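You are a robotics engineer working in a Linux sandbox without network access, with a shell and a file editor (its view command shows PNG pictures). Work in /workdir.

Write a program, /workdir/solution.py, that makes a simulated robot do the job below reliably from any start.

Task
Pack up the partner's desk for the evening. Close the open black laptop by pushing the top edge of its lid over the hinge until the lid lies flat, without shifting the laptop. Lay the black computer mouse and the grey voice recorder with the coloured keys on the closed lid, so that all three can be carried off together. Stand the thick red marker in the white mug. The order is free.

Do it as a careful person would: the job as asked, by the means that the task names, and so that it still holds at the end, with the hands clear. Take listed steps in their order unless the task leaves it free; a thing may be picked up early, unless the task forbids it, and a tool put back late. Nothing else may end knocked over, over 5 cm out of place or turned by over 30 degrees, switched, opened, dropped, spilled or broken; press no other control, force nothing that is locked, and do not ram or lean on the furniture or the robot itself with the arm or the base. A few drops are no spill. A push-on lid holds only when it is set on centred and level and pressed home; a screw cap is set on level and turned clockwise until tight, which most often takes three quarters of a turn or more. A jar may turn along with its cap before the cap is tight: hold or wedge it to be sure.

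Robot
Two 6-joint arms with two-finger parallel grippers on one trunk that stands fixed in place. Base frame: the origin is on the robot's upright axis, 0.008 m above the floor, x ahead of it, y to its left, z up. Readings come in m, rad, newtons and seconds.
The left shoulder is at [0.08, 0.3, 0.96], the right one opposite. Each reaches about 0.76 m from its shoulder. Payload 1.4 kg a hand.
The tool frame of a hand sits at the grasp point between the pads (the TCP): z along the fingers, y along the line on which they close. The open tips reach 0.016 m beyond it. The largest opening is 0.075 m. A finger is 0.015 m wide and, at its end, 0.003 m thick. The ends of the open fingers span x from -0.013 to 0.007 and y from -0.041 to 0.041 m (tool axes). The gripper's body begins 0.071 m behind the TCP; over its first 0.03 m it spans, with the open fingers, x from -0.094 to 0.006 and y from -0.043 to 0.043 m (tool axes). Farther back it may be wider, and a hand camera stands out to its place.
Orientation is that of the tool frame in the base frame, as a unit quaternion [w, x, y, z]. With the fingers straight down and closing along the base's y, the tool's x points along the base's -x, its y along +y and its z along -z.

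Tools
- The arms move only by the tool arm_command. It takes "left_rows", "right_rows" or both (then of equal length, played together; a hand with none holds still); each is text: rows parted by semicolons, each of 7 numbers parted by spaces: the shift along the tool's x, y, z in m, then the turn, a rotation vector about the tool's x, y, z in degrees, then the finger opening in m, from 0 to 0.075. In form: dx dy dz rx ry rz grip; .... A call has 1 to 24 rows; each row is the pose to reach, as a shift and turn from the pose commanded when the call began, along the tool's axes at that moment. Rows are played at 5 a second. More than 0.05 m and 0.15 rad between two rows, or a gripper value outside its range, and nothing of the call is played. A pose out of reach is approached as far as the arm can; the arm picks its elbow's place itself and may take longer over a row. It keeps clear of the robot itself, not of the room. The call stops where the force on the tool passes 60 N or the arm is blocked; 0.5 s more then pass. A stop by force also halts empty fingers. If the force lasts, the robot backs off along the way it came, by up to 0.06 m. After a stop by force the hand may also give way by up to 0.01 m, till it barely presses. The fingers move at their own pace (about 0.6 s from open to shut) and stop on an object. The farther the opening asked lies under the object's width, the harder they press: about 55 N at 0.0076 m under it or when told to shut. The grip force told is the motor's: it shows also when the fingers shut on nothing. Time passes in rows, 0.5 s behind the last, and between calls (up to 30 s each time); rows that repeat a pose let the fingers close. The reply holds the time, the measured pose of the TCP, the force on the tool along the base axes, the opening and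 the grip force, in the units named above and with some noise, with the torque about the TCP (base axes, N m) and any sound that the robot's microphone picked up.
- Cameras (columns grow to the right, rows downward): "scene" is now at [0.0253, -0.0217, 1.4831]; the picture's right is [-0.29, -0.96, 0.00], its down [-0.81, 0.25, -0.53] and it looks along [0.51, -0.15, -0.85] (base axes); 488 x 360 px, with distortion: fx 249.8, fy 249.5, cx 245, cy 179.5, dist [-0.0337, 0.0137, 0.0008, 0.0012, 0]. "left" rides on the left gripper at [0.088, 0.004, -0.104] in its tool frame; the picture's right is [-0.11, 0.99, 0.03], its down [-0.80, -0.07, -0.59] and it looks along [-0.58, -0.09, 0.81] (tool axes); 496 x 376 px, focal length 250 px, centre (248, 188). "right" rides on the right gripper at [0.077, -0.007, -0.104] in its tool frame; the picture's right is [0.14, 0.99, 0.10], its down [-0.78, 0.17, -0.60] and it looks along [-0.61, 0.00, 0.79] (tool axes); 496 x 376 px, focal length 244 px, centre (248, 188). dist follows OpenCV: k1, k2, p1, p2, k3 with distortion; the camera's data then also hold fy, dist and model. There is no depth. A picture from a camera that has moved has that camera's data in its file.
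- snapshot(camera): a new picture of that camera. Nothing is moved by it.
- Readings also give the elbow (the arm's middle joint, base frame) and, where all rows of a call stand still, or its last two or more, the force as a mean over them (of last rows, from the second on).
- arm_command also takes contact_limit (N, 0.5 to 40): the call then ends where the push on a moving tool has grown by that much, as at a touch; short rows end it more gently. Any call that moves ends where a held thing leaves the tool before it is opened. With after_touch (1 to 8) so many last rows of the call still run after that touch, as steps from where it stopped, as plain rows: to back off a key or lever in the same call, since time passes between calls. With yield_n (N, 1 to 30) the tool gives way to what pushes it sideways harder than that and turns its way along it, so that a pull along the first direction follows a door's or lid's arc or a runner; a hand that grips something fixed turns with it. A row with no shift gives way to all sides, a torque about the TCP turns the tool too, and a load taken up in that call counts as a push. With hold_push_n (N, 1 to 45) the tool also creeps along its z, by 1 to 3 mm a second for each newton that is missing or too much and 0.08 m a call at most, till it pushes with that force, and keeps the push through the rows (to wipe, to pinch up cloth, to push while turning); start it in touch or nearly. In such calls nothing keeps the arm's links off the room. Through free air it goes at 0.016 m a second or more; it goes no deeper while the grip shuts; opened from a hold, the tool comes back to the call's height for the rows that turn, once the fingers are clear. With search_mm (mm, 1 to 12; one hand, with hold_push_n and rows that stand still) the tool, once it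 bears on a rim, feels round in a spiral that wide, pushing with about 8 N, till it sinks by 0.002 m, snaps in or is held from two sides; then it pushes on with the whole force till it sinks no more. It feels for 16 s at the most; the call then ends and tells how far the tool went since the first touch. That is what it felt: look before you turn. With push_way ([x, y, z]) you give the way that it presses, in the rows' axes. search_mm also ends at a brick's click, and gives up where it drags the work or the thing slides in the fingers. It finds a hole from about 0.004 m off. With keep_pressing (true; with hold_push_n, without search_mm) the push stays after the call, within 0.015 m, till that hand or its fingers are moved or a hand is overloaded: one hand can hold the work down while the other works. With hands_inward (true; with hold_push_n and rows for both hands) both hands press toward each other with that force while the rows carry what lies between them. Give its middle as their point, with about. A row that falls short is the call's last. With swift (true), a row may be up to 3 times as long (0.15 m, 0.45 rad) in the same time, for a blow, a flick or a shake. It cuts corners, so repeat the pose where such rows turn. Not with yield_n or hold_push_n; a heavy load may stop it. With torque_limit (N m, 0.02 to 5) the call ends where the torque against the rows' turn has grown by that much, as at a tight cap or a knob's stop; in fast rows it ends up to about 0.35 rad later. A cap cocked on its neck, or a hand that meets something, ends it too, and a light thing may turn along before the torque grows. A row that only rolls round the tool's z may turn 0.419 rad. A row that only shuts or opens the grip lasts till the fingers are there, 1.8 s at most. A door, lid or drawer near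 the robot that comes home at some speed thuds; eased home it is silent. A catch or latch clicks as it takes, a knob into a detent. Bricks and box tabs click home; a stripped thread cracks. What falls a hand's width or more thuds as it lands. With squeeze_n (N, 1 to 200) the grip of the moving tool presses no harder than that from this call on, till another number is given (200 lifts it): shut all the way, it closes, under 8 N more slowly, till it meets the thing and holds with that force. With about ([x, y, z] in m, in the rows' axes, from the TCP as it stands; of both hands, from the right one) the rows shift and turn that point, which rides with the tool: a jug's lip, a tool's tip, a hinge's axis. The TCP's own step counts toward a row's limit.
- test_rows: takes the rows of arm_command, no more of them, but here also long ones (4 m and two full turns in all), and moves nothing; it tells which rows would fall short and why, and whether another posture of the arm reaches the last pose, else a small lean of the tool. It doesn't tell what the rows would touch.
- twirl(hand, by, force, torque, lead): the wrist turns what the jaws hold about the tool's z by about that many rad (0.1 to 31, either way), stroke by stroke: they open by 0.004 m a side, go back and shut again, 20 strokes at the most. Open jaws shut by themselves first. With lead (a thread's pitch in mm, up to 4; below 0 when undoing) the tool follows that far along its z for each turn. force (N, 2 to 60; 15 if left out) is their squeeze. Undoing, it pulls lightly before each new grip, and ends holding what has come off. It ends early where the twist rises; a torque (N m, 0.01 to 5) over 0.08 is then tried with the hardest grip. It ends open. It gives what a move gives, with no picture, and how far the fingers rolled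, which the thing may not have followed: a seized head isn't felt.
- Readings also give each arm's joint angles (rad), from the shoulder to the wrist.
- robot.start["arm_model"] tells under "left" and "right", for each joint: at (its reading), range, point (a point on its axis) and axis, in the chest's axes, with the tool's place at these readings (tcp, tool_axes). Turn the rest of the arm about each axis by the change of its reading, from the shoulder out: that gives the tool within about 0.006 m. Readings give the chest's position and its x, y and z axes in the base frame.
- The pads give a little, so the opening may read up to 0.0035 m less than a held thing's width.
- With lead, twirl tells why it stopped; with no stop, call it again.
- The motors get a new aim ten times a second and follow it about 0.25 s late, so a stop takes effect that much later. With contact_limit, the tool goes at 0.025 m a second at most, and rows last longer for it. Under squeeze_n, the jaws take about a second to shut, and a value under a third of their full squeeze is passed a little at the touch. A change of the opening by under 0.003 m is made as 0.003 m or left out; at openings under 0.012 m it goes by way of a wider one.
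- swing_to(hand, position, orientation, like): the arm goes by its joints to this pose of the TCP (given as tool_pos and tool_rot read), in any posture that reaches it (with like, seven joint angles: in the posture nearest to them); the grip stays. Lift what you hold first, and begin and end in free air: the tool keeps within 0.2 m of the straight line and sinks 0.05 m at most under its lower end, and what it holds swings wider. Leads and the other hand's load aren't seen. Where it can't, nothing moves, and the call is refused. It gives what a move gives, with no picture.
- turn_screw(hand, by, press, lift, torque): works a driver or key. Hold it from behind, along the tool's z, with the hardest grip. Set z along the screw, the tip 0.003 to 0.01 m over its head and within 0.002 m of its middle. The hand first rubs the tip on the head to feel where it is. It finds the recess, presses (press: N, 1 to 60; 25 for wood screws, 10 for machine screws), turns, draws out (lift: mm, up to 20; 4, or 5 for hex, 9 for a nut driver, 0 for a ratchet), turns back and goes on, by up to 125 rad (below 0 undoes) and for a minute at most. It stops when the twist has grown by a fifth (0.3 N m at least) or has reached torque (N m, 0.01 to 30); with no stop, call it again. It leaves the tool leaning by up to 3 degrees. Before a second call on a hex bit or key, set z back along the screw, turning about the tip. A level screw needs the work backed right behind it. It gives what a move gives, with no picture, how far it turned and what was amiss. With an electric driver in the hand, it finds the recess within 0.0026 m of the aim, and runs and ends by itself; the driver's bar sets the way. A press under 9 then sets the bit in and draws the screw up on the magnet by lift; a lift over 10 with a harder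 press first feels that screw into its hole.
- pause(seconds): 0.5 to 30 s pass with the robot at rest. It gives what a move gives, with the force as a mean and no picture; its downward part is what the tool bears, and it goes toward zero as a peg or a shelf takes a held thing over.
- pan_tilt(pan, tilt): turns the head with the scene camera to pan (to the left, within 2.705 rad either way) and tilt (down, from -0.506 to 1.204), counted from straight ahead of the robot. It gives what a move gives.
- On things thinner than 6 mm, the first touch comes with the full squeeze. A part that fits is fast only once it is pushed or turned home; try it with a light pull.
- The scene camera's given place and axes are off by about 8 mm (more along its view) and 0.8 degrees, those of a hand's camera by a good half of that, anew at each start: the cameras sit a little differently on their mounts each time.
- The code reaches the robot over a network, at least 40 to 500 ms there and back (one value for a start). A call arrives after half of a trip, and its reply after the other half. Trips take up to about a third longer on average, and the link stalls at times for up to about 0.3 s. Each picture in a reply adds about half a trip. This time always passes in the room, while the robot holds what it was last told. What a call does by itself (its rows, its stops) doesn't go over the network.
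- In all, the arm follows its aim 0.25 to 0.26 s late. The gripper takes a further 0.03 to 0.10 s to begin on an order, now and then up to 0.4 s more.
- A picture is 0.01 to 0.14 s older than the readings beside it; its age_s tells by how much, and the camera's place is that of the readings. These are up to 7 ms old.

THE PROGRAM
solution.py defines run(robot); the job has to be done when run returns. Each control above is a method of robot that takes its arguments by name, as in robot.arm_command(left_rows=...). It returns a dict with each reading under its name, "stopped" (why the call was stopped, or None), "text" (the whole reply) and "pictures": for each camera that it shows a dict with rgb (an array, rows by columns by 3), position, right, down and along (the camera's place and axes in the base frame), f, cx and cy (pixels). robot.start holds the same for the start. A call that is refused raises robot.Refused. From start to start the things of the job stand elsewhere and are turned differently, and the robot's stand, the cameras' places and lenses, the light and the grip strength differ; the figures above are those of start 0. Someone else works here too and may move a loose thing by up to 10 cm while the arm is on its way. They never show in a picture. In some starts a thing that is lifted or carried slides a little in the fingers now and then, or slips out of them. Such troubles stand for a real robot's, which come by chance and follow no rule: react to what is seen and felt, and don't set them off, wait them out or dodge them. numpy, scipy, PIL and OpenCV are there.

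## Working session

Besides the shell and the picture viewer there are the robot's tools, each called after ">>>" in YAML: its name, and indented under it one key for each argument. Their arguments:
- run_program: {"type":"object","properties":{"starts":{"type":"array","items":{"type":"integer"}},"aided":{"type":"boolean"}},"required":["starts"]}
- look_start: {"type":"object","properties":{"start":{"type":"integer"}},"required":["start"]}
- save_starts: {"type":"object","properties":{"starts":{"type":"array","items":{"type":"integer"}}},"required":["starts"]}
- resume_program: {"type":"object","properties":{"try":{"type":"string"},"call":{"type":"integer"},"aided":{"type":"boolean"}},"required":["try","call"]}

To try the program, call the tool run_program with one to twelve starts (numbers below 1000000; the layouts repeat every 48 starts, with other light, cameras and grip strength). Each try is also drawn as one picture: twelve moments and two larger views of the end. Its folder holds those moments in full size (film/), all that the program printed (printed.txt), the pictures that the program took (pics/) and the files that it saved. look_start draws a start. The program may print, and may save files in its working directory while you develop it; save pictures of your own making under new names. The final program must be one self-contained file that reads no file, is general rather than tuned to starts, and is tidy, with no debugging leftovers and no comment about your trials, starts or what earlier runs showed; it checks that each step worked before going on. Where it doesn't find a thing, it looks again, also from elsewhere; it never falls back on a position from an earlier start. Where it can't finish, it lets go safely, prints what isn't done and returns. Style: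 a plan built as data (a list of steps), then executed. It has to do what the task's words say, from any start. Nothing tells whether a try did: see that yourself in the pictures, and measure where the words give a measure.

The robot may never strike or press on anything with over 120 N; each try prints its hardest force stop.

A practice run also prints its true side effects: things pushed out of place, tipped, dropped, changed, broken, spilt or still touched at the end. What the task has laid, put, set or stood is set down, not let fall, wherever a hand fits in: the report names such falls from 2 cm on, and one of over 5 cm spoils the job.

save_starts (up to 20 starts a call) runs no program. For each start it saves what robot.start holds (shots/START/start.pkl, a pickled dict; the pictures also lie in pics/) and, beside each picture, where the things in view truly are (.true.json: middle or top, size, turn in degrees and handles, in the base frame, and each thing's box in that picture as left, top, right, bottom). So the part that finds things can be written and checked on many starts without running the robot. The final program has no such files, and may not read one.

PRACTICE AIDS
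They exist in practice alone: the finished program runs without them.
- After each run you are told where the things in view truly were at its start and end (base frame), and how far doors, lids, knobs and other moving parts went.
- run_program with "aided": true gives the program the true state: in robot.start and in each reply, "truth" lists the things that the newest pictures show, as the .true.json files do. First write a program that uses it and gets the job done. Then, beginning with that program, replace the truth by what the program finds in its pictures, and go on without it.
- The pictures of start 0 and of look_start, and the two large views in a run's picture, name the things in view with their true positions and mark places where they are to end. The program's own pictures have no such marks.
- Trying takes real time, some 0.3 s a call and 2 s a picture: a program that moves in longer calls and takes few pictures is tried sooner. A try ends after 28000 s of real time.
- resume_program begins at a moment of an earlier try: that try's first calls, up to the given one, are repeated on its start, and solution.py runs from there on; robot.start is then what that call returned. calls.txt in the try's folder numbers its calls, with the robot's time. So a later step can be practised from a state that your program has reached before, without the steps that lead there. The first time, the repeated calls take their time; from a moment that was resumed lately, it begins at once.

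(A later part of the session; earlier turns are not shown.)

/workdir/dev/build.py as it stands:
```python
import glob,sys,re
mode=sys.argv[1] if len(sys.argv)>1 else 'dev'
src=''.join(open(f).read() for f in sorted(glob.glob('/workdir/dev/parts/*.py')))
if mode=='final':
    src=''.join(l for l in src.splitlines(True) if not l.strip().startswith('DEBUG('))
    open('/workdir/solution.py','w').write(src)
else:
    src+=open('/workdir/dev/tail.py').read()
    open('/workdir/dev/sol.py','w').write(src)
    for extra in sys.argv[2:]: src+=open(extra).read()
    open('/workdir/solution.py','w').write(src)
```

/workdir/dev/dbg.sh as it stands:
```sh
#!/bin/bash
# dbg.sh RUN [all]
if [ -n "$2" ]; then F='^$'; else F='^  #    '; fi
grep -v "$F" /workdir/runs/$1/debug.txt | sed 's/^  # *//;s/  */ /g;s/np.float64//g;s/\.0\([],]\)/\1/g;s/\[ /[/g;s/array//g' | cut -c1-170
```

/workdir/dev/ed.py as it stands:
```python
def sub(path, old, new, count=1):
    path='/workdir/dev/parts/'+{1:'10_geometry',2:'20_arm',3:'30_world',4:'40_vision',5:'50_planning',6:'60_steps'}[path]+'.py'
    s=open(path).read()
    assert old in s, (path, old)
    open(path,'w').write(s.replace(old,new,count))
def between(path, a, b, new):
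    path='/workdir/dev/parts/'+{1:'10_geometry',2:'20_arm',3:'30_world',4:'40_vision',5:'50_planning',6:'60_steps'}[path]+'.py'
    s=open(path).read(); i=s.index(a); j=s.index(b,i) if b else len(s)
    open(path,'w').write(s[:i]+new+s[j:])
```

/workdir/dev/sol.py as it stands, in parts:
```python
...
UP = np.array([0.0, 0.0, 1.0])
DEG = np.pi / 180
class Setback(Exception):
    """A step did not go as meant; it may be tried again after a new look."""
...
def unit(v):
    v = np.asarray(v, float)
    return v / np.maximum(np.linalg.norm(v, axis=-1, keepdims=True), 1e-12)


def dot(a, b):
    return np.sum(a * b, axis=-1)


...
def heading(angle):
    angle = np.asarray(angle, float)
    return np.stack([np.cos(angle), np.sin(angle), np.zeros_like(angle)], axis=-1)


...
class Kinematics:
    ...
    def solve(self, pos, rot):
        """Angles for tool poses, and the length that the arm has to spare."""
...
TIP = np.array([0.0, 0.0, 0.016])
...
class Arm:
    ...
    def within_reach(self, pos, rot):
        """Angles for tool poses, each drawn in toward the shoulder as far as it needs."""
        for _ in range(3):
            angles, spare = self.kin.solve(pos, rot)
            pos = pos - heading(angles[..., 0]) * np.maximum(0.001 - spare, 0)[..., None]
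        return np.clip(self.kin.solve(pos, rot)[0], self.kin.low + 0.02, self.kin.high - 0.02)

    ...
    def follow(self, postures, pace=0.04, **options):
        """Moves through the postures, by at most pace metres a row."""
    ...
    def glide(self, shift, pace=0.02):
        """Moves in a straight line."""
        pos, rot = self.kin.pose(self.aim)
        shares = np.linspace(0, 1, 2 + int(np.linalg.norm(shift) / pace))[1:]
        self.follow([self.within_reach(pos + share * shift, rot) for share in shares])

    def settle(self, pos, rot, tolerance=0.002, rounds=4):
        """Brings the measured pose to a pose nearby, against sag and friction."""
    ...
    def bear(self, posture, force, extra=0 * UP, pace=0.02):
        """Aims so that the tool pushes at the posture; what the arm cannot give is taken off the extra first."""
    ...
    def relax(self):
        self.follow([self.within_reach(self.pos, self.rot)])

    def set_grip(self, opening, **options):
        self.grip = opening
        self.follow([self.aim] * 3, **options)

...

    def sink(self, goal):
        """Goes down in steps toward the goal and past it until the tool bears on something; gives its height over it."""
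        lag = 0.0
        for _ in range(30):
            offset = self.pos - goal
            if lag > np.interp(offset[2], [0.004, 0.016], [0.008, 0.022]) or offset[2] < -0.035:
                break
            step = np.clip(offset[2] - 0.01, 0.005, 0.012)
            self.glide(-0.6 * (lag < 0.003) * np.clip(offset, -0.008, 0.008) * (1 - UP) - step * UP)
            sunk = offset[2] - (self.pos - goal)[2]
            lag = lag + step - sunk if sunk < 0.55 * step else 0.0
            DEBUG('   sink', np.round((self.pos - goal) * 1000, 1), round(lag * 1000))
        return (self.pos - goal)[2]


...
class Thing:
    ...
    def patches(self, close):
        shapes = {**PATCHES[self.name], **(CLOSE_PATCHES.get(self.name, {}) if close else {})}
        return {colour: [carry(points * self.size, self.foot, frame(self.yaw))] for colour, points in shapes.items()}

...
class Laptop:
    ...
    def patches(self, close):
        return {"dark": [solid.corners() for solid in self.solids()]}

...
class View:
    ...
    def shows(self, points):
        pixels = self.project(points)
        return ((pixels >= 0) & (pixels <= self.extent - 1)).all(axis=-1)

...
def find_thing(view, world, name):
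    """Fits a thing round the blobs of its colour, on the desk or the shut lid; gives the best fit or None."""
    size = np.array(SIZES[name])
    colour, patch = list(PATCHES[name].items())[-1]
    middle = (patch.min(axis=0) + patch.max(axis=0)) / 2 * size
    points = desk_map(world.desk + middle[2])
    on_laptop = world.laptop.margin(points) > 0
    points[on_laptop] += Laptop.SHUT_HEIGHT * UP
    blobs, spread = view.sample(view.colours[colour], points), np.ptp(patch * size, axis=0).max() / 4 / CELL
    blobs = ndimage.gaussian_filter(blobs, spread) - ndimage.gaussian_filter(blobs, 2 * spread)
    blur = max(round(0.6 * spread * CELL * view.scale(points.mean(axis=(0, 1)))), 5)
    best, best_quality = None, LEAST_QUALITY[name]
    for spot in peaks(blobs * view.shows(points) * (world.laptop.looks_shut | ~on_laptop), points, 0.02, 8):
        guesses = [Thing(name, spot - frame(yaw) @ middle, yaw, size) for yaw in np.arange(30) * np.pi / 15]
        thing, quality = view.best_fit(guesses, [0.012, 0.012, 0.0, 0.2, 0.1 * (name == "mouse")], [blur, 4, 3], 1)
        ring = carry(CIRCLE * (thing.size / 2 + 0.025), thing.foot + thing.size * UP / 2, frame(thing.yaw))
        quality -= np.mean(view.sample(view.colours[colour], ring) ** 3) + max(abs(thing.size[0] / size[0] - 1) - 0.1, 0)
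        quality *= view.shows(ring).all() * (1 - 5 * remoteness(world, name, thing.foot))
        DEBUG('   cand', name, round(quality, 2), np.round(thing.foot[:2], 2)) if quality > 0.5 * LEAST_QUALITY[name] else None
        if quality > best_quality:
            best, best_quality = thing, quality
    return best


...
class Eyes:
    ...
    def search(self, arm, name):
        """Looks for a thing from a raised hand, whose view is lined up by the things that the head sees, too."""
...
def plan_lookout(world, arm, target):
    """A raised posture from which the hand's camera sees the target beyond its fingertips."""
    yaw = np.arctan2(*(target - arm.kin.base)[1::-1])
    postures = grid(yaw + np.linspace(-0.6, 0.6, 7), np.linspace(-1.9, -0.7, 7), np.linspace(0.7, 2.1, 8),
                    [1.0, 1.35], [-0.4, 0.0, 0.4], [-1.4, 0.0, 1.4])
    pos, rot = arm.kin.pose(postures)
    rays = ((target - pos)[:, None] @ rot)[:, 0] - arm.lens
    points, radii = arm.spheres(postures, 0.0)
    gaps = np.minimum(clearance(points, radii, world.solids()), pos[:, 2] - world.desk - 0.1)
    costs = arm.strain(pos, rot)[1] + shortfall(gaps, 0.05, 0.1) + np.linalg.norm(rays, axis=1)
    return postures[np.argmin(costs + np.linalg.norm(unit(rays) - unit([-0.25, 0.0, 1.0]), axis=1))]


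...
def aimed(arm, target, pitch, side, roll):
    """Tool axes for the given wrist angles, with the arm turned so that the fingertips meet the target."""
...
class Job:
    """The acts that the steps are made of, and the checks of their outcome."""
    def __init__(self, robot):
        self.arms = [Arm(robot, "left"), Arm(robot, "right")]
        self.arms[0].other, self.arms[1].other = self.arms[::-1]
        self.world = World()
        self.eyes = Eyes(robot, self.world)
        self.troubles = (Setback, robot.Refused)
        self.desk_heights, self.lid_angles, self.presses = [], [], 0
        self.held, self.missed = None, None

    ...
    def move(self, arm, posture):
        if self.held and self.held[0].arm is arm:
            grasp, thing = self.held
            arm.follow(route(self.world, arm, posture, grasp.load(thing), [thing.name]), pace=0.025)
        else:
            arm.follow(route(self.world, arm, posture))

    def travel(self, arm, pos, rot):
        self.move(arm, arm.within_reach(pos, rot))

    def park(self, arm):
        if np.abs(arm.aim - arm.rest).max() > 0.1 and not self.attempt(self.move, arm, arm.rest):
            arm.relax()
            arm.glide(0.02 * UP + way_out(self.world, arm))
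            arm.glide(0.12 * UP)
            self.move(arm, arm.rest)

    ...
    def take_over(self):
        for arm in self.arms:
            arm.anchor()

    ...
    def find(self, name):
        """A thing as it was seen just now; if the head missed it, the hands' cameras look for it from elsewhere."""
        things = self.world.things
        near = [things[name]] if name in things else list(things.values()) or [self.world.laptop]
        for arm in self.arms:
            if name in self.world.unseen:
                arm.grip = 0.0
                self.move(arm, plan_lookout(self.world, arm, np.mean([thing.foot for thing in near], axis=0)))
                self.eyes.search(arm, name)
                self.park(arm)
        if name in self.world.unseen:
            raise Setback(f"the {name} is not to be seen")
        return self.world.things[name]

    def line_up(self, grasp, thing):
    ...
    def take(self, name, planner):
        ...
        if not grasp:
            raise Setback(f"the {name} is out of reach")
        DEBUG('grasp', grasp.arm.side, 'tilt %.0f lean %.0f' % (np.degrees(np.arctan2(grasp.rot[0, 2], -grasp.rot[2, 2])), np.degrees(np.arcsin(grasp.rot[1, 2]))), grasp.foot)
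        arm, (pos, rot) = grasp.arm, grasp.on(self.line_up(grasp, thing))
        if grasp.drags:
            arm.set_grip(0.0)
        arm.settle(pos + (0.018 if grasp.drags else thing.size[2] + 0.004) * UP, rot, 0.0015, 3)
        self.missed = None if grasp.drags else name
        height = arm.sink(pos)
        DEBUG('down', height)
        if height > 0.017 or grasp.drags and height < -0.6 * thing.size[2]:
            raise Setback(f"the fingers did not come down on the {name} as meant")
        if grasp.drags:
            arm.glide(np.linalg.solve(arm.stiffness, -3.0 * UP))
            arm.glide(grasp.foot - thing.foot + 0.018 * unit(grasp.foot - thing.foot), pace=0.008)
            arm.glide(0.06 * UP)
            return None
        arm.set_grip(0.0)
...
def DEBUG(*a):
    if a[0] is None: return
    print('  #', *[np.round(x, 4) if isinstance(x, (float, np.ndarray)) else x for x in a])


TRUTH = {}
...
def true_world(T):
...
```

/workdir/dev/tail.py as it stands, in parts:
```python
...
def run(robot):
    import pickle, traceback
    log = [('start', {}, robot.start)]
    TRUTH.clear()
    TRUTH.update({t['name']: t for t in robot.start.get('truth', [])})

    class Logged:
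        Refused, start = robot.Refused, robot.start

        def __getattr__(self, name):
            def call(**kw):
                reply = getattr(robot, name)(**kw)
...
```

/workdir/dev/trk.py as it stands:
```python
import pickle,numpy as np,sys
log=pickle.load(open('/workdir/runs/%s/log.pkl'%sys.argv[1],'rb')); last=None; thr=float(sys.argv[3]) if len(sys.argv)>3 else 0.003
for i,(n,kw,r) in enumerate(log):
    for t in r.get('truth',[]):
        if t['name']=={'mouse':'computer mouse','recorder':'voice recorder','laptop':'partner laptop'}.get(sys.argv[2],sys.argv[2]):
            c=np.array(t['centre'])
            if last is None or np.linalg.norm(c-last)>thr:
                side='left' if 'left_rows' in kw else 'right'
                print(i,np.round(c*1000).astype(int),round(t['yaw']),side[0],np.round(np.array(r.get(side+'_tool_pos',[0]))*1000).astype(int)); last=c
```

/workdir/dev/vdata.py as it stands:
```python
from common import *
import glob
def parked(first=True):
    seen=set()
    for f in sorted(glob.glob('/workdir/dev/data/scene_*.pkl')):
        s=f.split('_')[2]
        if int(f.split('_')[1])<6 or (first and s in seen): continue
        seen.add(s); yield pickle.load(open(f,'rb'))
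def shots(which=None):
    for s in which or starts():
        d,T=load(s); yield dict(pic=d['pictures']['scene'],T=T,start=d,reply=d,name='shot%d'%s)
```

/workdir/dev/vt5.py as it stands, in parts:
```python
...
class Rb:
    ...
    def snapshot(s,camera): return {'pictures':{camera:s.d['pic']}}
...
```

View /tmp/a.png

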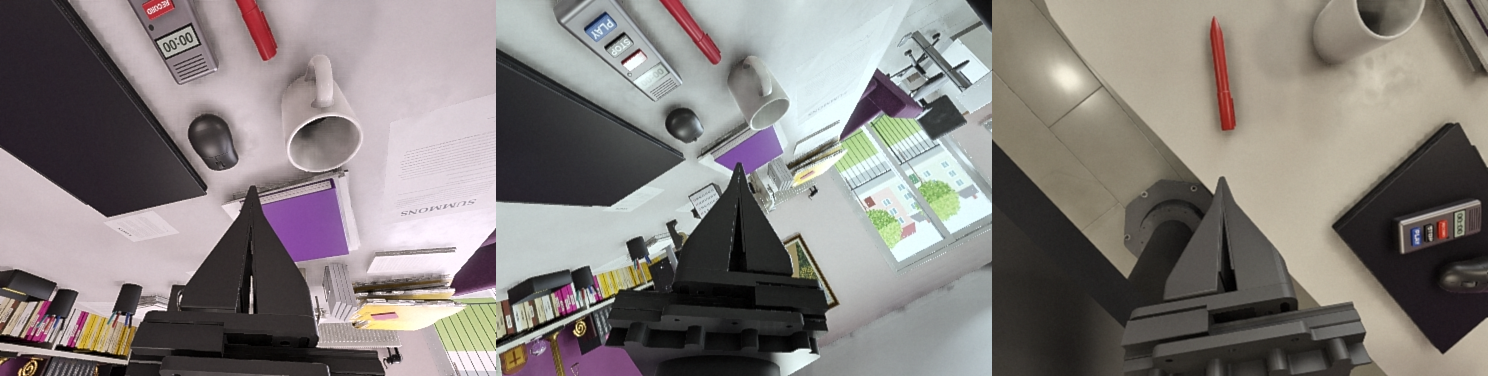

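```bash
cd /workdir/dev && python3 - <<'E'
from ed import *
sub(5,'unit([-0.25, 0.0, 1.0])','unit([-0.5, 0.0, 1.0])')
sub(5,'+ np.linalg.norm(rays, axis=1)\n','+ np.abs(np.linalg.norm(rays, axis=1) - 0.42)\n')
sub(4,'quality *= view.shows(ring).all() *','quality *= view.shows(thing.patches(False)[colour][0]).all() *')
between(6,'''        things = self.world.things
        near =''','''        if name in self.world.unseen:
            raise''','''        things = self.world.things
        near = [things[name]] if name in things else list(things.values()) or [self.world.laptop]
        for arm in self.arms:
            if name in self.world.unseen:
                spiral = 0.06 * np.sqrt(self.searches) * heading(2.4 * self.searches)
                self.searches += 1
                arm.grip = 0.0
                self.move(arm, plan_lookout(self.world, arm, np.mean([thing.foot for thing in near], axis=0) + spiral))
                self.eyes.search(arm, name)
                self.park(arm)
''')
sub(6,'''            raise Setback(f"the {name} is not to be seen")
''','''            raise Setback(f"the {name} is not to be seen")
        self.searches = 0
''')
sub(6,'self.desk_heights, self.lid_angles, self.presses = [], [], 0','self.desk_heights, self.lid_angles = [], []\n        self.presses, self.searches = 0, 0')
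E
python3 build.py dev
```

```text
(no output)
```

>>> run_program:
  starts: [19,20,26,28,29,33,34,35]
  aided: true

```text
start 19: the program ran to its end; ended at 354 s after 276 calls; force stops 0; side effects: none; picture: runs/029_start19/film.png
truly, at the start (base frame, m): partner laptop lid middle [0.498, -0.405, 0.887], turned to 103.9 degrees (shut 0.0, open 105.0); computer mouse middle [0.757, -0.02, 0.768], turned -4.0 degrees; partner laptop middle [0.642, -0.361, 0.756], turned 107.0 degrees; voice recorder middle [0.564, -0.034, 0.759], turned 70.0 degrees; marker middle [0.539, 0.241, 0.757], turned 68.0 degrees; mug middle [0.647, 0.152, 0.796], turned -17.0 degrees; voice recorder record key middle [0.567, -0.035, 0.772], slid to -0.0 (shut 0.0, open 0.002); voice recorder stop key middle [0.588, -0.043, 0.772], slid to -0.0 (shut 0.0, open 0.002); voice recorder play key middle [0.609, -0.05, 0.772], slid to -0.0 (shut 0.0, open 0.002)
truly, at the end (base frame, m): partner laptop lid middle [0.645, -0.358, 0.77], turned to -0.0 degrees (shut 0.0, open 105.0); computer mouse middle [0.618, -0.263, 0.793], turned -79.0 degrees; partner laptop middle [0.644, -0.358, 0.756], turned 106.0 degrees; voice recorder middle [0.656, -0.384, 0.784], turned 104.0 degrees; marker middle [0.639, 0.154, 0.818], turned 150.0 degrees; mug middle [0.647, 0.152, 0.796], turned -17.0 degrees
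truly, parts that move: partner laptop lid turns from 0 (shut) to 105 (open) degrees: 103.9 at the start, -0 to 103.9 on the way, -0 at the end; voice recorder record key slides from 0 (shut) to 2 (open) mm: -0 at the start, -0 to -0 on the way, -0 at the end; voice recorder stop key slides from 0 (shut) to 2 (open) mm: -0 at the start, -0 to -0 on the way, -0 at the end; voice recorder play key slides from 0 (shut) to 2 (open) mm: -0 at the start, -0 to -0 on the way, -0 at the end; partner laptop print key slides from 0 (shut) to 2 (open) mm: -0 at the start, -0 to -0 on the way, -0 at the end; partner laptop power key slides from 0 (shut) to 2 (open) mm: -0 at the start, -0 to -0 on the way, -0 at the end
Setback: the mouse is no longer where it was seen
The desk is packed up.

start 20: the program ran to its end; ended at 424 s after 280 calls; force stops 0; side effects: none; picture: runs/029_start20/film.png
truly, at the start (base frame, m): partner laptop lid middle [0.633, -0.288, 0.891], turned to 105.0 degrees (shut 0.0, open 105.0); computer mouse middle [0.569, 0.156, 0.772], turned -26.0 degrees; partner laptop middle [0.694, -0.148, 0.761], turned 157.0 degrees; voice recorder middle [0.424, -0.011, 0.764], turned 125.0 degrees; marker middle [0.28, 0.197, 0.762], turned 89.0 degrees; mug middle [0.46, 0.21, 0.801], turned -56.0 degrees; summons sheet middle [0.465, 0.517, 0.754], its own corners [[0.287, 0.481, 0.754], [0.44, 0.337, 0.754], [0.643, 0.553, 0.754], [0.49, 0.697, 0.754]], 100% lying open; partner laptop print key middle [0.54, -0.128, 0.768], slid to -0.0 (shut 0.0, open 0.002); voice recorder play key middle [0.464, 0.016, 0.777], slid to -0.0 (shut 0.0, open 0.002); voice recorder stop key middle [0.446, 0.004, 0.777], slid to -0.0 (shut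 0.0, open 0.002); court diary middle [0.703, 0.378, 0.794], turned -52.0 degrees; voice recorder record key middle [0.428, -0.009, 0.777], slid to -0.0 (shut 0.0, open 0.002); paper stack middle [0.729, 0.39, 0.768], turned -52.0 degrees
truly, at the end (base frame, m): partner laptop lid middle [0.694, -0.147, 0.775], turned to -0.0 degrees (shut 0.0, open 105.0); computer mouse middle [0.635, -0.064, 0.797], turned -108.0 degrees; partner laptop middle [0.694, -0.148, 0.761], turned 157.0 degrees; voice recorder middle [0.705, -0.204, 0.789], turned 67.0 degrees; marker middle [0.47, 0.232, 0.829], turned 107.0 degrees; mug middle [0.486, 0.197, 0.801], turned -63.0 degrees; summons sheet middle [0.463, 0.514, 0.754], its own corners [[0.285, 0.476, 0.754], [0.439, 0.334, 0.754], [0.64, 0.552, 0.754], [0.486, 0.695, 0.754]], 100% lying open
truly, parts that move: partner laptop lid turns from 0 (shut) to 105 (open) degrees: 105 at the start, -0 to 105 on the way, -0 at the end; partner laptop print key slides from 0 (shut) to 2 (open) mm: -0 at the start, -0 to -0 on the way, -0 at the end; voice recorder play key slides from 0 (shut) to 2 (open) mm: -0 at the start, -0 to -0 on the way, -0 at the end; voice recorder stop key slides from 0 (shut) to 2 (open) mm: -0 at the start, -0 to -0 on the way, -0 at the end; voice recorder record key slides from 0 (shut) to 2 (open) mm: -0 at the start, -0 to -0 on the way, -0 at the end
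Setback: the mouse is no longer where it was seen
The desk is packed up.

start 26: the program ran to its end; ended at 491 s after 343 calls; force stops 0; side effects: none; picture: runs/029_start26/film.png
truly, at the start (base frame, m): partner laptop lid middle [0.643, -0.196, 0.88], turned to 103.4 degrees (shut 0.0, open 105.0); computer mouse middle [0.645, 0.114, 0.762], turned -12.0 degrees; partner laptop middle [0.495, -0.173, 0.749], turned -99.0 degrees; voice recorder middle [0.469, 0.096, 0.752], turned 69.0 degrees; marker middle [0.472, 0.242, 0.75], turned -69.0 degrees; mug middle [0.581, 0.28, 0.789], turned -100.0 degrees; partner laptop print key middle [0.515, -0.328, 0.756], slid to -0.0 (shut 0.0, open 0.002); partner laptop power key middle [0.568, -0.336, 0.756], slid to -0.0 (shut 0.0, open 0.002); voice recorder record key middle [0.473, 0.095, 0.765], slid to -0.0 (shut 0.0, open 0.002); voice recorder stop key middle [0.494, 0.087, 0.765], slid to -0.0 (shut 0.0, open 0.002); voice recorder play key middle [0.514, 0.079, 0.765], slid to -0.0 (shut 0.0, open 0.002)
truly, at the end (base frame, m): partner laptop lid middle [0.494, -0.173, 0.763], turned to -0.0 degrees (shut 0.0, open 105.0); computer mouse middle [0.508, -0.222, 0.786], turned -177.0 degrees; partner laptop middle [0.495, -0.173, 0.749], turned -99.0 degrees; voice recorder middle [0.521, -0.069, 0.777], turned 81.0 degrees; marker middle [0.601, 0.307, 0.817], turned -27.0 degrees; mug middle [0.595, 0.281, 0.789], turned -103.0 degrees
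truly, parts that move: partner laptop lid turns from 0 (shut) to 105 (open) degrees: 103.4 at the start, -0 to 103.4 on the way, -0 at the end; partner laptop print key slides from 0 (shut) to 2 (open) mm: -0 at the start, -0 to -0 on the way, -0 at the end; partner laptop power key slides from 0 (shut) to 2 (open) mm: -0 at the start, -0 to -0 on the way, -0 at the end; voice recorder record key slides from 0 (shut) to 2 (open) mm: -0 at the start, -0 to -0 on the way, -0 at the end; voice recorder stop key slides from 0 (shut) to 2 (open) mm: -0 at the start, -0 to -0 on the way, -0 at the end; voice recorder play key slides from 0 (shut) to 2 (open) mm: -0 at the start, -0 to -0 on the way, -0 at the end
Setback: the mouse is no longer where it was seen
The desk is packed up.

start 28: the program ran to its end; ended at 353 s after 268 calls; force stops 0; side effects: none; picture: runs/029_start28/film.png
truly, at the start (base frame, m): partner laptop lid middle [0.548, -0.263, 0.895], turned to 104.2 degrees (shut 0.0, open 105.0); computer mouse middle [0.628, 0.088, 0.777], turned 145.0 degrees; partner laptop middle [0.563, -0.113, 0.764], turned 174.0 degrees; voice recorder middle [0.414, 0.163, 0.768], turned -131.0 degrees; marker middle [0.507, 0.332, 0.766], turned -37.0 degrees; mug middle [0.654, 0.229, 0.804], turned 84.0 degrees; voice recorder play key middle [0.377, 0.194, 0.781], slid to -0.0 (shut 0.0, open 0.002); voice recorder stop key middle [0.394, 0.18, 0.781], slid to -0.0 (shut 0.0, open 0.002); voice recorder record key middle [0.411, 0.165, 0.781], slid to -0.0 (shut 0.0, open 0.002); partner laptop print key middle [0.41, -0.141, 0.771], slid to -0.0 (shut 0.0, open 0.002); summons sheet middle [0.79, 0.438, 0.757], its own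 corners [[0.629, 0.523, 0.758], [0.656, 0.315, 0.758], [0.95, 0.353, 0.757], [0.923, 0.562, 0.757]], 100% lying open
truly, at the end (base frame, m): partner laptop lid middle [0.563, -0.112, 0.778], turned to -0.0 degrees (shut 0.0, open 105.0); computer mouse middle [0.611, -0.12, 0.801], turned 142.0 degrees; partner laptop middle [0.563, -0.113, 0.764], turned 174.0 degrees; voice recorder middle [0.464, -0.094, 0.792], turned 175.0 degrees; marker middle [0.661, 0.207, 0.833], turned 38.0 degrees; mug middle [0.67, 0.224, 0.804], turned 86.0 degrees
truly, parts that move: partner laptop lid turns from 0 (shut) to 105 (open) degrees: 104.2 at the start, -0 to 104.2 on the way, -0 at the end; voice recorder play key slides from 0 (shut) to 2 (open) mm: -0 at the start, -0 to -0 on the way, -0 at the end; voice recorder stop key slides from 0 (shut) to 2 (open) mm: -0 at the start, -0 to -0 on the way, -0 at the end; voice recorder record key slides from 0 (shut) to 2 (open) mm: -0 at the start, -0 to -0 on the way, -0 at the end; partner laptop print key slides from 0 (shut) to 2 (open) mm: -0 at the start, -0 to -0 on the way, -0 at the end; partner laptop power key slides from 0 (shut) to 2 (open) mm: -0 at the start, -0 to -0 on the way, -0 at the end
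The desk is packed up.

start 29: the program ran to its end; ended at 380 s after 245 calls; force stops 0; side effects: none; picture: runs/029_start29/film.png
truly, at the start (base frame, m): partner laptop lid middle [0.518, -0.396, 0.892], turned to 105.0 degrees (shut 0.0, open 105.0); computer mouse middle [0.611, 0.072, 0.774], turned 163.0 degrees; partner laptop middle [0.518, -0.243, 0.762], turned -180.0 degrees; voice recorder middle [0.461, 0.123, 0.766], turned 169.0 degrees; marker middle [0.481, 0.337, 0.764], turned -116.0 degrees; mug middle [0.622, 0.19, 0.802], turned 23.0 degrees; voice recorder play key middle [0.47, 0.17, 0.779], slid to -0.0 (shut 0.0, open 0.002); voice recorder stop key middle [0.466, 0.149, 0.779], slid to -0.0 (shut 0.0, open 0.002); voice recorder record key middle [0.462, 0.127, 0.779], slid to -0.0 (shut 0.0, open 0.002); partner laptop power key middle [0.369, -0.34, 0.769], slid to -0.0 (shut 0.0, open 0.002); partner laptop print key middle [0.369, -0.286, 0.769], slid to -0.0 (shut 0.0, open 0.002); mobile phone middle [0.453, -0.837, 0.76], turned -92.0 degrees
truly, at the end (base frame, m): partner laptop lid middle [0.518, -0.242, 0.776], turned to -0.0 degrees (shut 0.0, open 105.0); computer mouse middle [0.533, -0.243, 0.799], turned 177.0 degrees; partner laptop middle [0.518, -0.243, 0.762], turned -180.0 degrees; voice recorder middle [0.412, -0.245, 0.79], turned 178.0 degrees; marker middle [0.604, 0.183, 0.831], turned 31.0 degrees; mug middle [0.624, 0.19, 0.802], turned 24.0 degrees; voice recorder record key middle [0.412, -0.241, 0.803], slid to -0.0 (shut 0.0, open 0.002); voice recorder stop key middle [0.412, -0.219, 0.803], slid to -0.0 (shut 0.0, open 0.002); voice recorder play key middle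 [0.413, -0.197, 0.803], slid to -0.0 (shut 0.0, open 0.002)
truly, parts that move: partner laptop lid turns from 0 (shut) to 105 (open) degrees: 105 at the start, -0 to 105 on the way, -0 at the end; voice recorder play key slides from 0 (shut) to 2 (open) mm: -0 at the start, -0 to -0 on the way, -0 at the end; voice recorder stop key slides from 0 (shut) to 2 (open) mm: -0 at the start, -0 to -0 on the way, -0 at the end; voice recorder record key slides from 0 (shut) to 2 (open) mm: -0 at the start, -0 to -0 on the way, -0 at the end; partner laptop power key slides from 0 (shut) to 2 (open) mm: -0 at the start, -0 to -0 on the way, -0 at the end; partner laptop print key slides from 0 (shut) to 2 (open) mm: -0 at the start, -0 to -0 on the way, -0 at the end
Setback: the mouse is no longer where it was seen
The desk is packed up.

start 33: the program ran to its end; ended at 795 s after 497 calls; force stops 0; side effects: none; picture: runs/029_start33/film.png
truly, at the start (base frame, m): partner laptop lid middle [0.479, -0.266, 0.889], turned to 105.0 degrees (shut 0.0, open 105.0); computer mouse middle [0.724, 0.098, 0.772], turned 130.0 degrees; partner laptop middle [0.628, -0.235, 0.759], turned 102.0 degrees; voice recorder middle [0.549, 0.128, 0.763], turned -90.0 degrees; marker middle [0.532, 0.271, 0.761], turned -36.0 degrees; mug middle [0.735, 0.224, 0.799], turned -107.0 degrees; voice recorder play key middle [0.501, 0.128, 0.775], slid to -0.0 (shut 0.0, open 0.002); voice recorder stop key middle [0.523, 0.128, 0.775], slid to -0.0 (shut 0.0, open 0.002); voice recorder record key middle [0.545, 0.128, 0.775], slid to -0.0 (shut 0.0, open 0.002); partner laptop print key middle [0.555, -0.097, 0.766], slid to -0.0 (shut 0.0, open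 0.002)
truly, at the end (base frame, m): partner laptop lid middle [0.627, -0.233, 0.773], turned to -0.0 degrees (shut 0.0, open 105.0); computer mouse middle [0.682, 0.091, 0.772], turned 132.0 degrees; partner laptop middle [0.626, -0.234, 0.759], turned 102.0 degrees; voice recorder middle [0.647, -0.316, 0.787], turned -70.0 degrees; marker middle [0.748, 0.25, 0.821], turned 15.0 degrees; mug middle [0.734, 0.228, 0.799], turned -105.0 degrees; voice recorder play key middle [0.603, -0.333, 0.8], slid to -0.0 (shut 0.0, open 0.002)
truly, parts that move: partner laptop lid turns from 0 (shut) to 105 (open) degrees: 105 at the start, -0 to 105 on the way, -0 at the end; voice recorder play key slides from 0 (shut) to 2 (open) mm: -0 at the start, -0 to -0 on the way, -0 at the end; voice recorder stop key slides from 0 (shut) to 2 (open) mm: -0 at the start, -0 to -0 on the way, -0 at the end; voice recorder record key slides from 0 (shut) to 2 (open) mm: -0 at the start, -0 to -0 on the way, -0 at the end; partner laptop print key slides from 0 (shut) to 2 (open) mm: -0 at the start, -0 to -0 on the way, -0 at the end
Setback: the mug is no longer where it was seen
Not done: lay the mouse on the lid

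start 34: the program ran to its end; ended at 520 s after 331 calls; force stops 0; side effects: none; picture: runs/029_start34/film.png
truly, at the start (base frame, m): partner laptop lid middle [0.665, -0.29, 0.897], turned to 105.0 degrees (shut 0.0, open 105.0); computer mouse middle [0.694, 0.134, 0.779], turned -167.0 degrees; partner laptop middle [0.619, -0.145, 0.767], turned -162.0 degrees; voice recorder middle [0.555, 0.097, 0.771], turned -59.0 degrees; marker middle [0.519, 0.324, 0.769], turned 23.0 degrees; mug middle [0.652, 0.298, 0.807], turned -20.0 degrees; partner laptop power key middle [0.506, -0.283, 0.774], slid to -0.0 (shut 0.0, open 0.002); partner laptop print key middle [0.49, -0.232, 0.774], slid to -0.0 (shut 0.0, open 0.002); voice recorder stop key middle [0.533, 0.083, 0.783], slid to -0.0 (shut 0.0, open 0.002); voice recorder play key middle [0.514, 0.072, 0.783], slid to -0.0 (shut 0.0, open 0.002); voice recorder record key middle [0.552, 0.095, 0.783], slid to -0.0 (shut 0.0, open 0.002)
truly, at the end (base frame, m): partner laptop lid middle [0.618, -0.144, 0.781], turned to -0.0 degrees (shut 0.0, open 105.0); computer mouse middle [0.537, -0.144, 0.803], turned -148.0 degrees; partner laptop middle [0.619, -0.145, 0.767], turned -162.0 degrees; voice recorder middle [0.67, -0.083, 0.795], turned -77.0 degrees; marker middle [0.618, 0.295, 0.834], turned 32.0 degrees; mug middle [0.652, 0.299, 0.807], turned -21.0 degrees
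truly, parts that move: partner laptop lid turns from 0 (shut) to 105 (open) degrees: 105 at the start, -0 to 105 on the way, -0 at the end; partner laptop power key slides from 0 (shut) to 2 (open) mm: -0 at the start, -0 to -0 on the way, -0 at the end; partner laptop print key slides from 0 (shut) to 2 (open) mm: -0 at the start, -0 to -0 on the way, -0 at the end; voice recorder stop key slides from 0 (shut) to 2 (open) mm: -0 at the start, -0 to -0 on the way, -0 at the end; voice recorder play key slides from 0 (shut) to 2 (open) mm: -0 at the start, -0 to -0 on the way, -0 at the end; voice recorder record key slides from 0 (shut) to 2 (open) mm: -0 at the start, -0 to -0 on the way, -0 at the end
Setback: the fingers did not come down on the recorder as meant
Setback: the recorder is no longer where it was seen
The desk is packed up.

start 35: the program ran to its end; ended at 344 s after 297 calls; force stops 0; side effects: none; picture: runs/029_start35/film.png
truly, at the start (base frame, m): partner laptop lid middle [0.503, -0.27, 0.882], turned to 105.0 degrees (shut 0.0, open 105.0); computer mouse middle [0.57, 0.118, 0.763], turned -7.0 degrees; partner laptop middle [0.523, -0.117, 0.753], turned 173.0 degrees; voice recorder middle [0.45, 0.118, 0.756], turned 80.0 degrees; marker middle [0.39, 0.408, 0.754], turned -78.0 degrees; mug middle [0.576, 0.268, 0.793], turned -106.0 degrees; voice recorder record key middle [0.453, 0.117, 0.769], slid to -0.0 (shut 0.0, open 0.002); voice recorder stop key middle [0.475, 0.113, 0.769], slid to -0.0 (shut 0.0, open 0.002); voice recorder play key middle [0.497, 0.109, 0.769], slid to -0.0 (shut 0.0, open 0.002); partner laptop power key middle [0.363, -0.195, 0.758], slid to -0.0 (shut 0.0, open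 0.002); partner laptop print key middle [0.369, -0.142, 0.759], slid to -0.0 (shut 0.0, open 0.002); summons sheet middle [0.707, 0.524, 0.746], its own corners [[0.537, 0.587, 0.746], [0.59, 0.384, 0.746], [0.877, 0.461, 0.746], [0.824, 0.663, 0.746]], 100% lying open; court diary middle [0.804, 0.251, 0.785], turned -87.0 degrees
truly, at the end (base frame, m): partner laptop lid middle [0.523, -0.116, 0.767], turned to -0.0 degrees (shut 0.0, open 105.0); computer mouse middle [0.572, -0.156, 0.788], turned -113.0 degrees; partner laptop middle [0.523, -0.117, 0.753], turned 173.0 degrees; voice recorder middle [0.43, -0.098, 0.781], turned -6.0 degrees; marker middle [0.589, 0.297, 0.822], turned 49.0 degrees; mug middle [0.58, 0.277, 0.793], turned -111.0 degrees; voice recorder play key middle [0.425, -0.146, 0.794], slid to -0.0 (shut 0.0, open 0.002); voice recorder stop key middle [0.428, -0.124, 0.794], slid to -0.0 (shut 0.0, open 0.002); voice recorder record key middle [0.43, -0.102, 0.794], slid to -0.0 (shut 0.0, open 0.002)
truly, parts that move: partner laptop lid turns from 0 (shut) to 105 (open) degrees: 105 at the start, -0 to 105 on the way, -0 at the end; voice recorder record key slides from 0 (shut) to 2 (open) mm: -0 at the start, -0 to -0 on the way, -0 at the end; voice recorder stop key slides from 0 (shut) to 2 (open) mm: -0 at the start, -0 to -0 on the way, -0 at the end; voice recorder play key slides from 0 (shut) to 2 (open) mm: -0 at the start, -0 to -0 on the way, -0 at the end; partner laptop power key slides from 0 (shut) to 2 (open) mm: -0 at the start, -0 to -0 on the way, -0 at the end; partner laptop print key slides from 0 (shut) to 2 (open) mm: -0 at the start, -0 to -0 on the way, -0 at the end
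The desk is packed up.
```

```bash
cd /workdir/dev && python3 trk.py 029_start33 mouse | head -20; ./dbg.sh 029_start33 | grep 'drag cost\|grasp\|^down\|Setb' | tail -36 | paste - - - | cut -c1-170; for s in 20 28 26; do echo; python3 trk.py 029_start$s mug 0.002 | head; ./dbg.sh 029_start$s a | awk '/^mug mug/{p=1} p{print} /in mug/&&p{exit}' | cut -c1-100 | tr '\n' ';'; done
```

```text
0 [724  98 772] 130 r [ 306 -303  884]
196 [719 100 772] 130 l [555 153 768]
219 [722  97 772] 130 l [728 105 806]
220 [718  96 772] 130 l [549 158 769]
246 [713  97 772] 129 l [554 145 768]
268 [707  98 772] 127 l [543 148 769]
293 [708  93 772] 127 l [537 152 768]
403 [707  89 772] 129 l [542 150 766]
424 [702  89 772] 130 l [536 145 767]
447 [693  93 772] 130 l [534 140 766]
467 [695  90 772] 130 l [702  96 802]
468 [690  90 772] 131 l [522 148 766]
493 [682  91 772] 132 l [516 146 766]
down -0.0061	drag cost -0.4392 2.0866 pitch 33 shift [-155. 41.]	grasp left tilt 40 lean -45 [0.5761 0.1384 0.7527]
down 0.0012	drag cost -0.4392 2.0041 pitch 33 shift [-155. 41.]	grasp left tilt 41 lean -45 [0.5704 0.1386 0.7527]
down -0.0028	drag cost -0.4392 1.9941 pitch 33 shift [-155. 41.]	grasp left tilt 41 lean -44 [0.5686 0.1352 0.7527]
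down -0.0018	drag cost -0.4392 1.9365 pitch 33 shift [-155. 41.]	grasp left tilt 40 lean -45 [0.565 0.1365 0.7527]
down -0.0015	drag cost -0.4392 1.8477 pitch 33 shift [-155. 41.]	grasp left tilt 43 lean -42 [0.559 0.1373 0.7527]
down -0.0011	grasp left tilt 7 lean 6 None	down -0.0013
Setback: the mug is no longer where it was seen	grasp left tilt 7 lean 6 None	down -0.0028
drag cost -0.4392 1.8755 pitch 33 shift [-155. 41.]	grasp left tilt 47 lean -38 [0.5596 0.1334 0.7527]	down 0.0063
drag cost -0.4392 1.8936 pitch 33 shift [-155. 41.]	grasp left tilt 45 lean -41 [0.5592 0.1284 0.7527]	down 0.0052
drag cost -0.4392 1.8069 pitch 33 shift [-155. 41.]	grasp left tilt 46 lean -40 [0.5529 0.128 0.7527]	down 0.0056
drag cost -0.4392 1.46 pitch 33 shift [-155. 41.]	grasp left tilt 44 lean -41 [0.5437 0.1305 0.7527]	down 0.0058
drag cost -0.4392 1.3873 pitch 33 shift [-155. 41.]	grasp left tilt 44 lean -42 [0.5409 0.1296 0.7527]	down 0.0053

0 [460 210 801] -56 r [ 307 -298  885]
273 [467 207 801] -58 l [442 232 898]
274 [475 203 801] -61 l [445 230 897]
275 [486 197 801] -63 l [450 228 895]
mug mug(-9,8,2|-4) [0. 75. 0.] tip False None;sink [2.8 -1.7 113. ] 0;sink [0.8 -0.5 99.1] 0;sink [-0. -0.3 87.8] 0;sink [-0.1 -0.2 76.2] 0;sink [-0. 0.4 64.2] 0;sink [0.2 -0. 51.9] 0;sink [-0. -0.2 39.6] 0;sink [0.1 -0.2 27.5] 0;sink [3.2 -1.3 24.3] 9;sink [6.4 -2.6 23.1] 20;sink [11.3 -4.7 21.2] 30;in mug 0.0212 0.0165;
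0 [654 229 804] 84 r [ 379 -406  885]
261 [656 228 804] 85 l [648 209 900]
262 [663 226 804] 85 l [651 208 899]
263 [670 224 804] 86 l [654 207 898]
mug mug(-1,-1,-1|-34) [25. 43. 0.] tip False None;sink [1.2 -1.6 126. ] 18;sink [1.2 -1.7 117.7] 0;sink [1.000e-01 -1.300e+00 1.045e+02] 0;sink [-0.7 -1.2 92.2] 0;sink [0. -1.4 80.4] 0;sink [1.2 -0.6 68.9] 0;sink [0.2 0.3 56.8] 0;sink [-0.5 0. 44.1] 0;sink [-1. 0.3 28.9] 0;sink [-0.5 0.3 25.9] 9;sink [2.5 -0.3 25.1] 20;sink [5.1 -1.6 24.2] 31;in mug 0.0242 0.0146;
0 [581 280 789] -100 r [ 397 -302  884]
335 [585 280 789] -101 l [598 301 873]
336 [587 280 789] -102 l [599 301 873]
337 [591 280 789] -103 l [601 301 872]
338 [595 281 789] -103 l [602 302 872]
mug mug(1,0,0|100) [0. 0. 0.] tip True [-16. -2. -0.];sink [2.9 0.3 116.7] 7;sink [2.1 0.3 102.4] 0;sink [1.2 -0. 90.9] 0;sink [0.7 -0. 78.9] 0;sink [-0. 0.1 66.5] 0;sink [1. 0.2 54.6] 0;sink [0.9 0.2 42.1] 0;sink [0.2 0.6 30.4] 0;sink [-0.5 -0.4 17.9] 0;sink [-0.3 -0.7 11.8] 0;sink [1. -0.1 12. ] 5;sink [2. -0.1 11.9] 10;sink [4. -0. 11.6] 15;sink [5.4 0.2 11.5] 20;in mug 0.0115 0.0144;
```

```bash
cd /workdir/dev && ./dbg.sh 029_start33 a | awk '/lay the mouse/{p=1} p{print; n++} n>15{exit}' | cut -c1-100; python3 - <<'E'
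from ed import *
between(2,'    def sink(self, goal):','            self.glide(-0.6','''    def sink(self, goal, near=0.004):
        """Goes down toward the goal and past it until the tool bears, more gently once near; gives its height over it."""
        lag = 0.0
        for _ in range(30):
            offset = self.pos - goal
            if lag > np.interp(offset[2] - near, [0.0, 0.012], [0.008, 0.022]) or offset[2] < -0.035:
                break
            step = np.clip(offset[2] - near - 0.006, 0.005, 0.012)
''')
sub(6,'''            height = arm.sink(pos)
            DEBUG('in mug\'''','''            height = arm.sink(pos, 0.03)
            DEBUG('in mug\'''')
E
python3 build.py dev; cat > exp_drag.py <<'E'


def _run(robot):
    job = Job(robot)
    job.take_over()
    arm = job.arms[0]
    job.world.desk = true_world(TRUTH).desk
    arm.set_grip(0.0)
    first = True
    for roll, past, force in VARIANTS:
        robot.snapshot(camera='left')
        w = true_world(TRUTH); m = w.things['mouse']; job.world.laptop, job.world.things = w.laptop, w.things
        way = -unit((m.foot - arm.kin.base) * (1 - UP))
        spot = np.r_[m.foot[:2], w.desk + m.size[2]] - past * way + OFFSET
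        for pitch in np.radians(np.arange(33, 10, -1.0)):
            rot = aimed(arm, spot, pitch, 0.0, roll); pos = spot - rot @ TIP
            if arm.kin.solve(pos, rot)[1] > 0.003: break
        if first: job.travel(arm, pos + 0.05 * UP, rot)
        else: arm.follow([arm.within_reach(pos + 0.05 * UP, rot)])
        first = False
        arm.settle(pos + 0.018 * UP, rot, 0.0015, 4)
        h = arm.sink(pos)
        p0, r0 = arm.pos, arm.rot
        for s in np.linspace(0, 0.03, 4):
            arm.bear(arm.within_reach(p0 + s * way, rot), force * (-UP + 0.5 * way * (s > 0)), pace=0.008)
        p1 = arm.pos
        arm.relax(); arm.glide(0.05 * UP)
        robot.snapshot(camera='left')
        m2 = true_world(TRUTH).things['mouse']
        print('roll', roll, 'past', past, 'F', force, 'pitch', round(pitch / DEG), 'h %.0f' % (h * 1000), 'hand %.0f dz %.0f' % (dot(p1 - p0, way) * 1000, (p1 - p0)[2] * 1000), 'mouse %.0f' % (dot(m2.foot - m.foot, way) * 1000))


OFFSET = np.array([0.0, 0.0, 0.0])
VARIANTS = [(1.6, 0.008, 3), (1.6, 0.0, 3), (1.6, 0.025, 3), (1.6, 0.008, 8), (0.8, 0.008, 4), (0.8, 0.025, 4), (0.4, 0.02, 4), (2.0, 0.008, 4), (1.2, 0.008, 4), (0.0, 0.015, 4)]
E
```

```text
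STEP lay the mouse on the lid
drag cost -0.4392 2.0866 pitch 33 shift [-155. 41.]
grasp left tilt 40 lean -45 [0.5761 0.1384 0.7527]
snap 183 left
inspect mouse [0.53] [-0.3 -7.7 8.7] -5.9 mou(6,-9,9|-9)
snap 185 left
inspect mouse [0.46] [-1.2 -0.6 11.3] -7.0 mou(5,-2,12|-10)
snap 187 left
inspect mouse [0.4] [1.6 -2.8 7.7] -6.2 mou(8,-4,8|-9)
sink [0.1 1.2 9. ] 0
sink [-0.7 -1.1 3.1] 0
sink [0.7 0.5 1.8] 4
sink [2.9 -0. 1.2] 8
down 0.0012
snap 200 scene
cand laptop known 0.6044911 0.0071
```

```bash
cd /workdir/dev && sed -n '178,184p' ../runs/029_start33/calls.txt | cut -c1-100; python3 - <<'E'
s=open('/workdir/dev/exp_drag.py').read()
s=s.replace("    job = Job(robot)\n","    print(sorted(robot.start), list(robot.start['pictures']))\n    job = Job(robot)\n    robot.snapshot(camera='scene')\n")
open('/workdir/dev/exp_drag.py','w').write(s)
E
cat exp_drag.py >> ../solution.py
```

```text
178 246.6 s snapshot
179 249.8 s arm_command
180 254.6 s arm_command
181 259.1 s arm_command
182 260.1 s arm_command
183 260.3 s snapshot
184 262.0 s arm_command
```

>>> resume_program:
  try: "029_start33"
  call: 178
  aided: true

```text
start 33: the program ran to its end; ended at 247 s after 0 calls; force stops 0; side effects: none; picture: runs/030_start33/film.png
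truly, at the start (base frame, m): partner laptop lid middle [0.479, -0.266, 0.889], turned to 105.0 degrees (shut 0.0, open 105.0); computer mouse middle [0.724, 0.098, 0.772], turned 130.0 degrees; partner laptop middle [0.628, -0.235, 0.759], turned 102.0 degrees; voice recorder middle [0.549, 0.128, 0.763], turned -90.0 degrees; marker middle [0.532, 0.271, 0.761], turned -36.0 degrees; mug middle [0.735, 0.224, 0.799], turned -107.0 degrees; voice recorder play key middle [0.501, 0.128, 0.775], slid to -0.0 (shut 0.0, open 0.002); voice recorder stop key middle [0.523, 0.128, 0.775], slid to -0.0 (shut 0.0, open 0.002); voice recorder record key middle [0.545, 0.128, 0.775], slid to -0.0 (shut 0.0, open 0.002); partner laptop print key middle [0.555, -0.097, 0.766], slid to -0.0 (shut 0.0, open 0.002)
truly, at the end (base frame, m): partner laptop lid middle [0.627, -0.233, 0.773], turned to -0.0 degrees (shut 0.0, open 105.0); computer mouse middle [0.724, 0.098, 0.772], turned 130.0 degrees; partner laptop middle [0.626, -0.234, 0.759], turned 102.0 degrees; voice recorder middle [0.647, -0.316, 0.787], turned -70.0 degrees; marker middle [0.532, 0.271, 0.761], turned -36.0 degrees; mug middle [0.735, 0.224, 0.799], turned -107.0 degrees; voice recorder play key middle [0.603, -0.333, 0.8], slid to -0.0 (shut 0.0, open 0.002)
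truly, parts that move: partner laptop lid turns from 0 (shut) to 105 (open) degrees: 105 at the start, -0 to 105 on the way, -0 at the end; voice recorder play key slides from 0 (shut) to 2 (open) mm: -0 at the start, -0 to -0 on the way, -0 at the end; voice recorder stop key slides from 0 (shut) to 2 (open) mm: -0 at the start, -0 to -0 on the way, -0 at the end; voice recorder record key slides from 0 (shut) to 2 (open) mm: -0 at the start, -0 to -0 on the way, -0 at the end; partner laptop print key slides from 0 (shut) to 2 (open) mm: -0 at the start, -0 to -0 on the way, -0 at the end
['arm_model', 'chest axes', 'chest position', 'head pan, tilt', 'left_elbow', 'left_force', 'left_grasp_force', 'left_joint angles', 'left_moment', 'left_tool_pos', 'left_tool_rot', 'left_width', 'pictures', 'right_elbow', 'right_force', 'right_grasp_force', 'right_joint angles', 'right_moment', 'right_tool_pos', 'right_tool_rot', 'right_width', 'stopped', 'taken', 'text', 'time', 'truth'] ['scene']
Traceback (most recent call last):
  File "solution.py", line 1815, in run
    _run(Logged())
    ~~~~^^^^^^^^^^
  File "solution.py", line 1840, in _run
    job = Job(robot)
  File "solution.py", line 1378, in __init__
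    self.arms = [Arm(robot, "left"), Arm(robot, "right")]
                 ~~~^^^^^^^^^^^^^^^
  File "solution.py", line 184, in __init__
    self.lens = self.rot.T @ (robot.start["pictures"][side]["position"] - self.pos)
                              ~~~~~~~~~~~~~~~~~~~~~~~^^^^^^
KeyError: 'left'
```

```bash
cd /workdir/dev && python3 - <<'E'
s=open('tail.py').read()
s=s.replace("    log = [('start', {}, robot.start)]\n","    for c in ('left', 'right', 'scene'):\n        if c not in robot.start['pictures']: robot.start['pictures'][c] = robot.snapshot(camera=c)['pictures'][c]\n    log = [('start', {}, robot.start)]\n")
open('tail.py','w').write(s)
s=open('exp_drag.py').read().replace("    print(sorted(robot.start), list(robot.start['pictures']))\n","")
open('exp_drag.py','w').write(s)
E
python3 build.py dev; cat exp_drag.py >> ../solution.py
```

```text
(no output)
```

>>> resume_program:
  try: "029_start33"
  call: 178
  aided: true

```text
start 33: the program ran to its end; ended at 448 s after 215 calls; force stops 0; side effects: none; picture: runs/031_start33/film.png
truly, at the start (base frame, m): partner laptop lid middle [0.479, -0.266, 0.889], turned to 105.0 degrees (shut 0.0, open 105.0); computer mouse middle [0.724, 0.098, 0.772], turned 130.0 degrees; partner laptop middle [0.628, -0.235, 0.759], turned 102.0 degrees; voice recorder middle [0.549, 0.128, 0.763], turned -90.0 degrees; marker middle [0.532, 0.271, 0.761], turned -36.0 degrees; mug middle [0.735, 0.224, 0.799], turned -107.0 degrees; voice recorder play key middle [0.501, 0.128, 0.775], slid to -0.0 (shut 0.0, open 0.002); voice recorder stop key middle [0.523, 0.128, 0.775], slid to -0.0 (shut 0.0, open 0.002); voice recorder record key middle [0.545, 0.128, 0.775], slid to -0.0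 (shut 0.0, open 0.002); partner laptop print key middle [0.555, -0.097, 0.766], slid to -0.0 (shut 0.0, open 0.002)
truly, at the end (base frame, m): partner laptop lid middle [0.627, -0.233, 0.773], turned to -0.0 degrees (shut 0.0, open 105.0); computer mouse middle [0.715, 0.103, 0.772], turned 130.0 degrees; partner laptop middle [0.626, -0.234, 0.759], turned 102.0 degrees; voice recorder middle [0.647, -0.316, 0.787], turned -70.0 degrees; marker middle [0.532, 0.271, 0.761], turned -36.0 degrees; mug middle [0.735, 0.224, 0.799], turned -107.0 degrees; court diary middle [0.968, 0.174, 0.792], turned -78.0 degrees; paper stack middle [0.999, 0.175, 0.766], turned -78.0 degrees; costs sheet middle [0.911, -0.189, 0.752], its own corners [[0.955, -0.109, 0.752], [0.851, -0.12, 0.752], [0.866, -0.268, 0.752], [0.971, -0.257, 0.752]], 100% lying open; summons sheet middle [0.873, 0.463, 0.752], its own corners [[0.714, 0.552, 0.752], [0.737, 0.343, 0.752], [1.032, 0.374, 0.752], [1.01, 0.583, 0.752]], 100% lying open; voice recorder record key middle [0.644, -0.317, 0.8], slid to -0.0 (shut 0.0, open 0.002); voice recorder stop key middle [0.623, -0.325, 0.8], slid to -0.0 (shut 0.0, open 0.002); voice recorder play key middle [0.603, -0.333, 0.8], slid to -0.0 (shut 0.0, open 0.002)
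truly, parts that move: partner laptop lid turns from 0 (shut) to 105 (open) degrees: 105 at the start, -0 to 105 on the way, -0 at the end; voice recorder play key slides from 0 (shut) to 2 (open) mm: -0 at the start, -0 to -0 on the way, -0 at the end; voice recorder stop key slides from 0 (shut) to 2 (open) mm: -0 at the start, -0 to -0 on the way, -0 at the end; voice recorder record key slides from 0 (shut) to 2 (open) mm: -0 at the start, -0 to -0 on the way, -0 at the end; partner laptop print key slides from 0 (shut) to 2 (open) mm: -0 at the start, -0 to -0 on the way, -0 at the end
roll 1.6 past 0.008 F 3 pitch 33 h 8 hand 27 dz -3 mouse 6
roll 1.6 past 0.0 F 3 pitch 33 h 9 hand 47 dz -32 mouse 0
roll 1.6 past 0.025 F 3 pitch 33 h 6 hand 27 dz 2 mouse 2
roll 1.6 past 0.008 F 8 pitch 33 h 8 hand 33 dz -9 mouse 1
roll 0.8 past 0.008 F 4 pitch 33 h 10 hand 30 dz -5 mouse 0
roll 0.8 past 0.025 F 4 pitch 33 h 10 hand 29 dz -2 mouse 0
roll 0.4 past 0.02 F 4 pitch 33 h 15 hand 32 dz -7 mouse 0
roll 2.0 past 0.008 F 4 pitch 33 h 8 hand 28 dz -3 mouse 0
roll 1.2 past 0.008 F 4 pitch 33 h 9 hand 32 dz -5 mouse 1
roll 0.0 past 0.015 F 4 pitch 33 h 7 hand 28 dz 0 mouse 0
```

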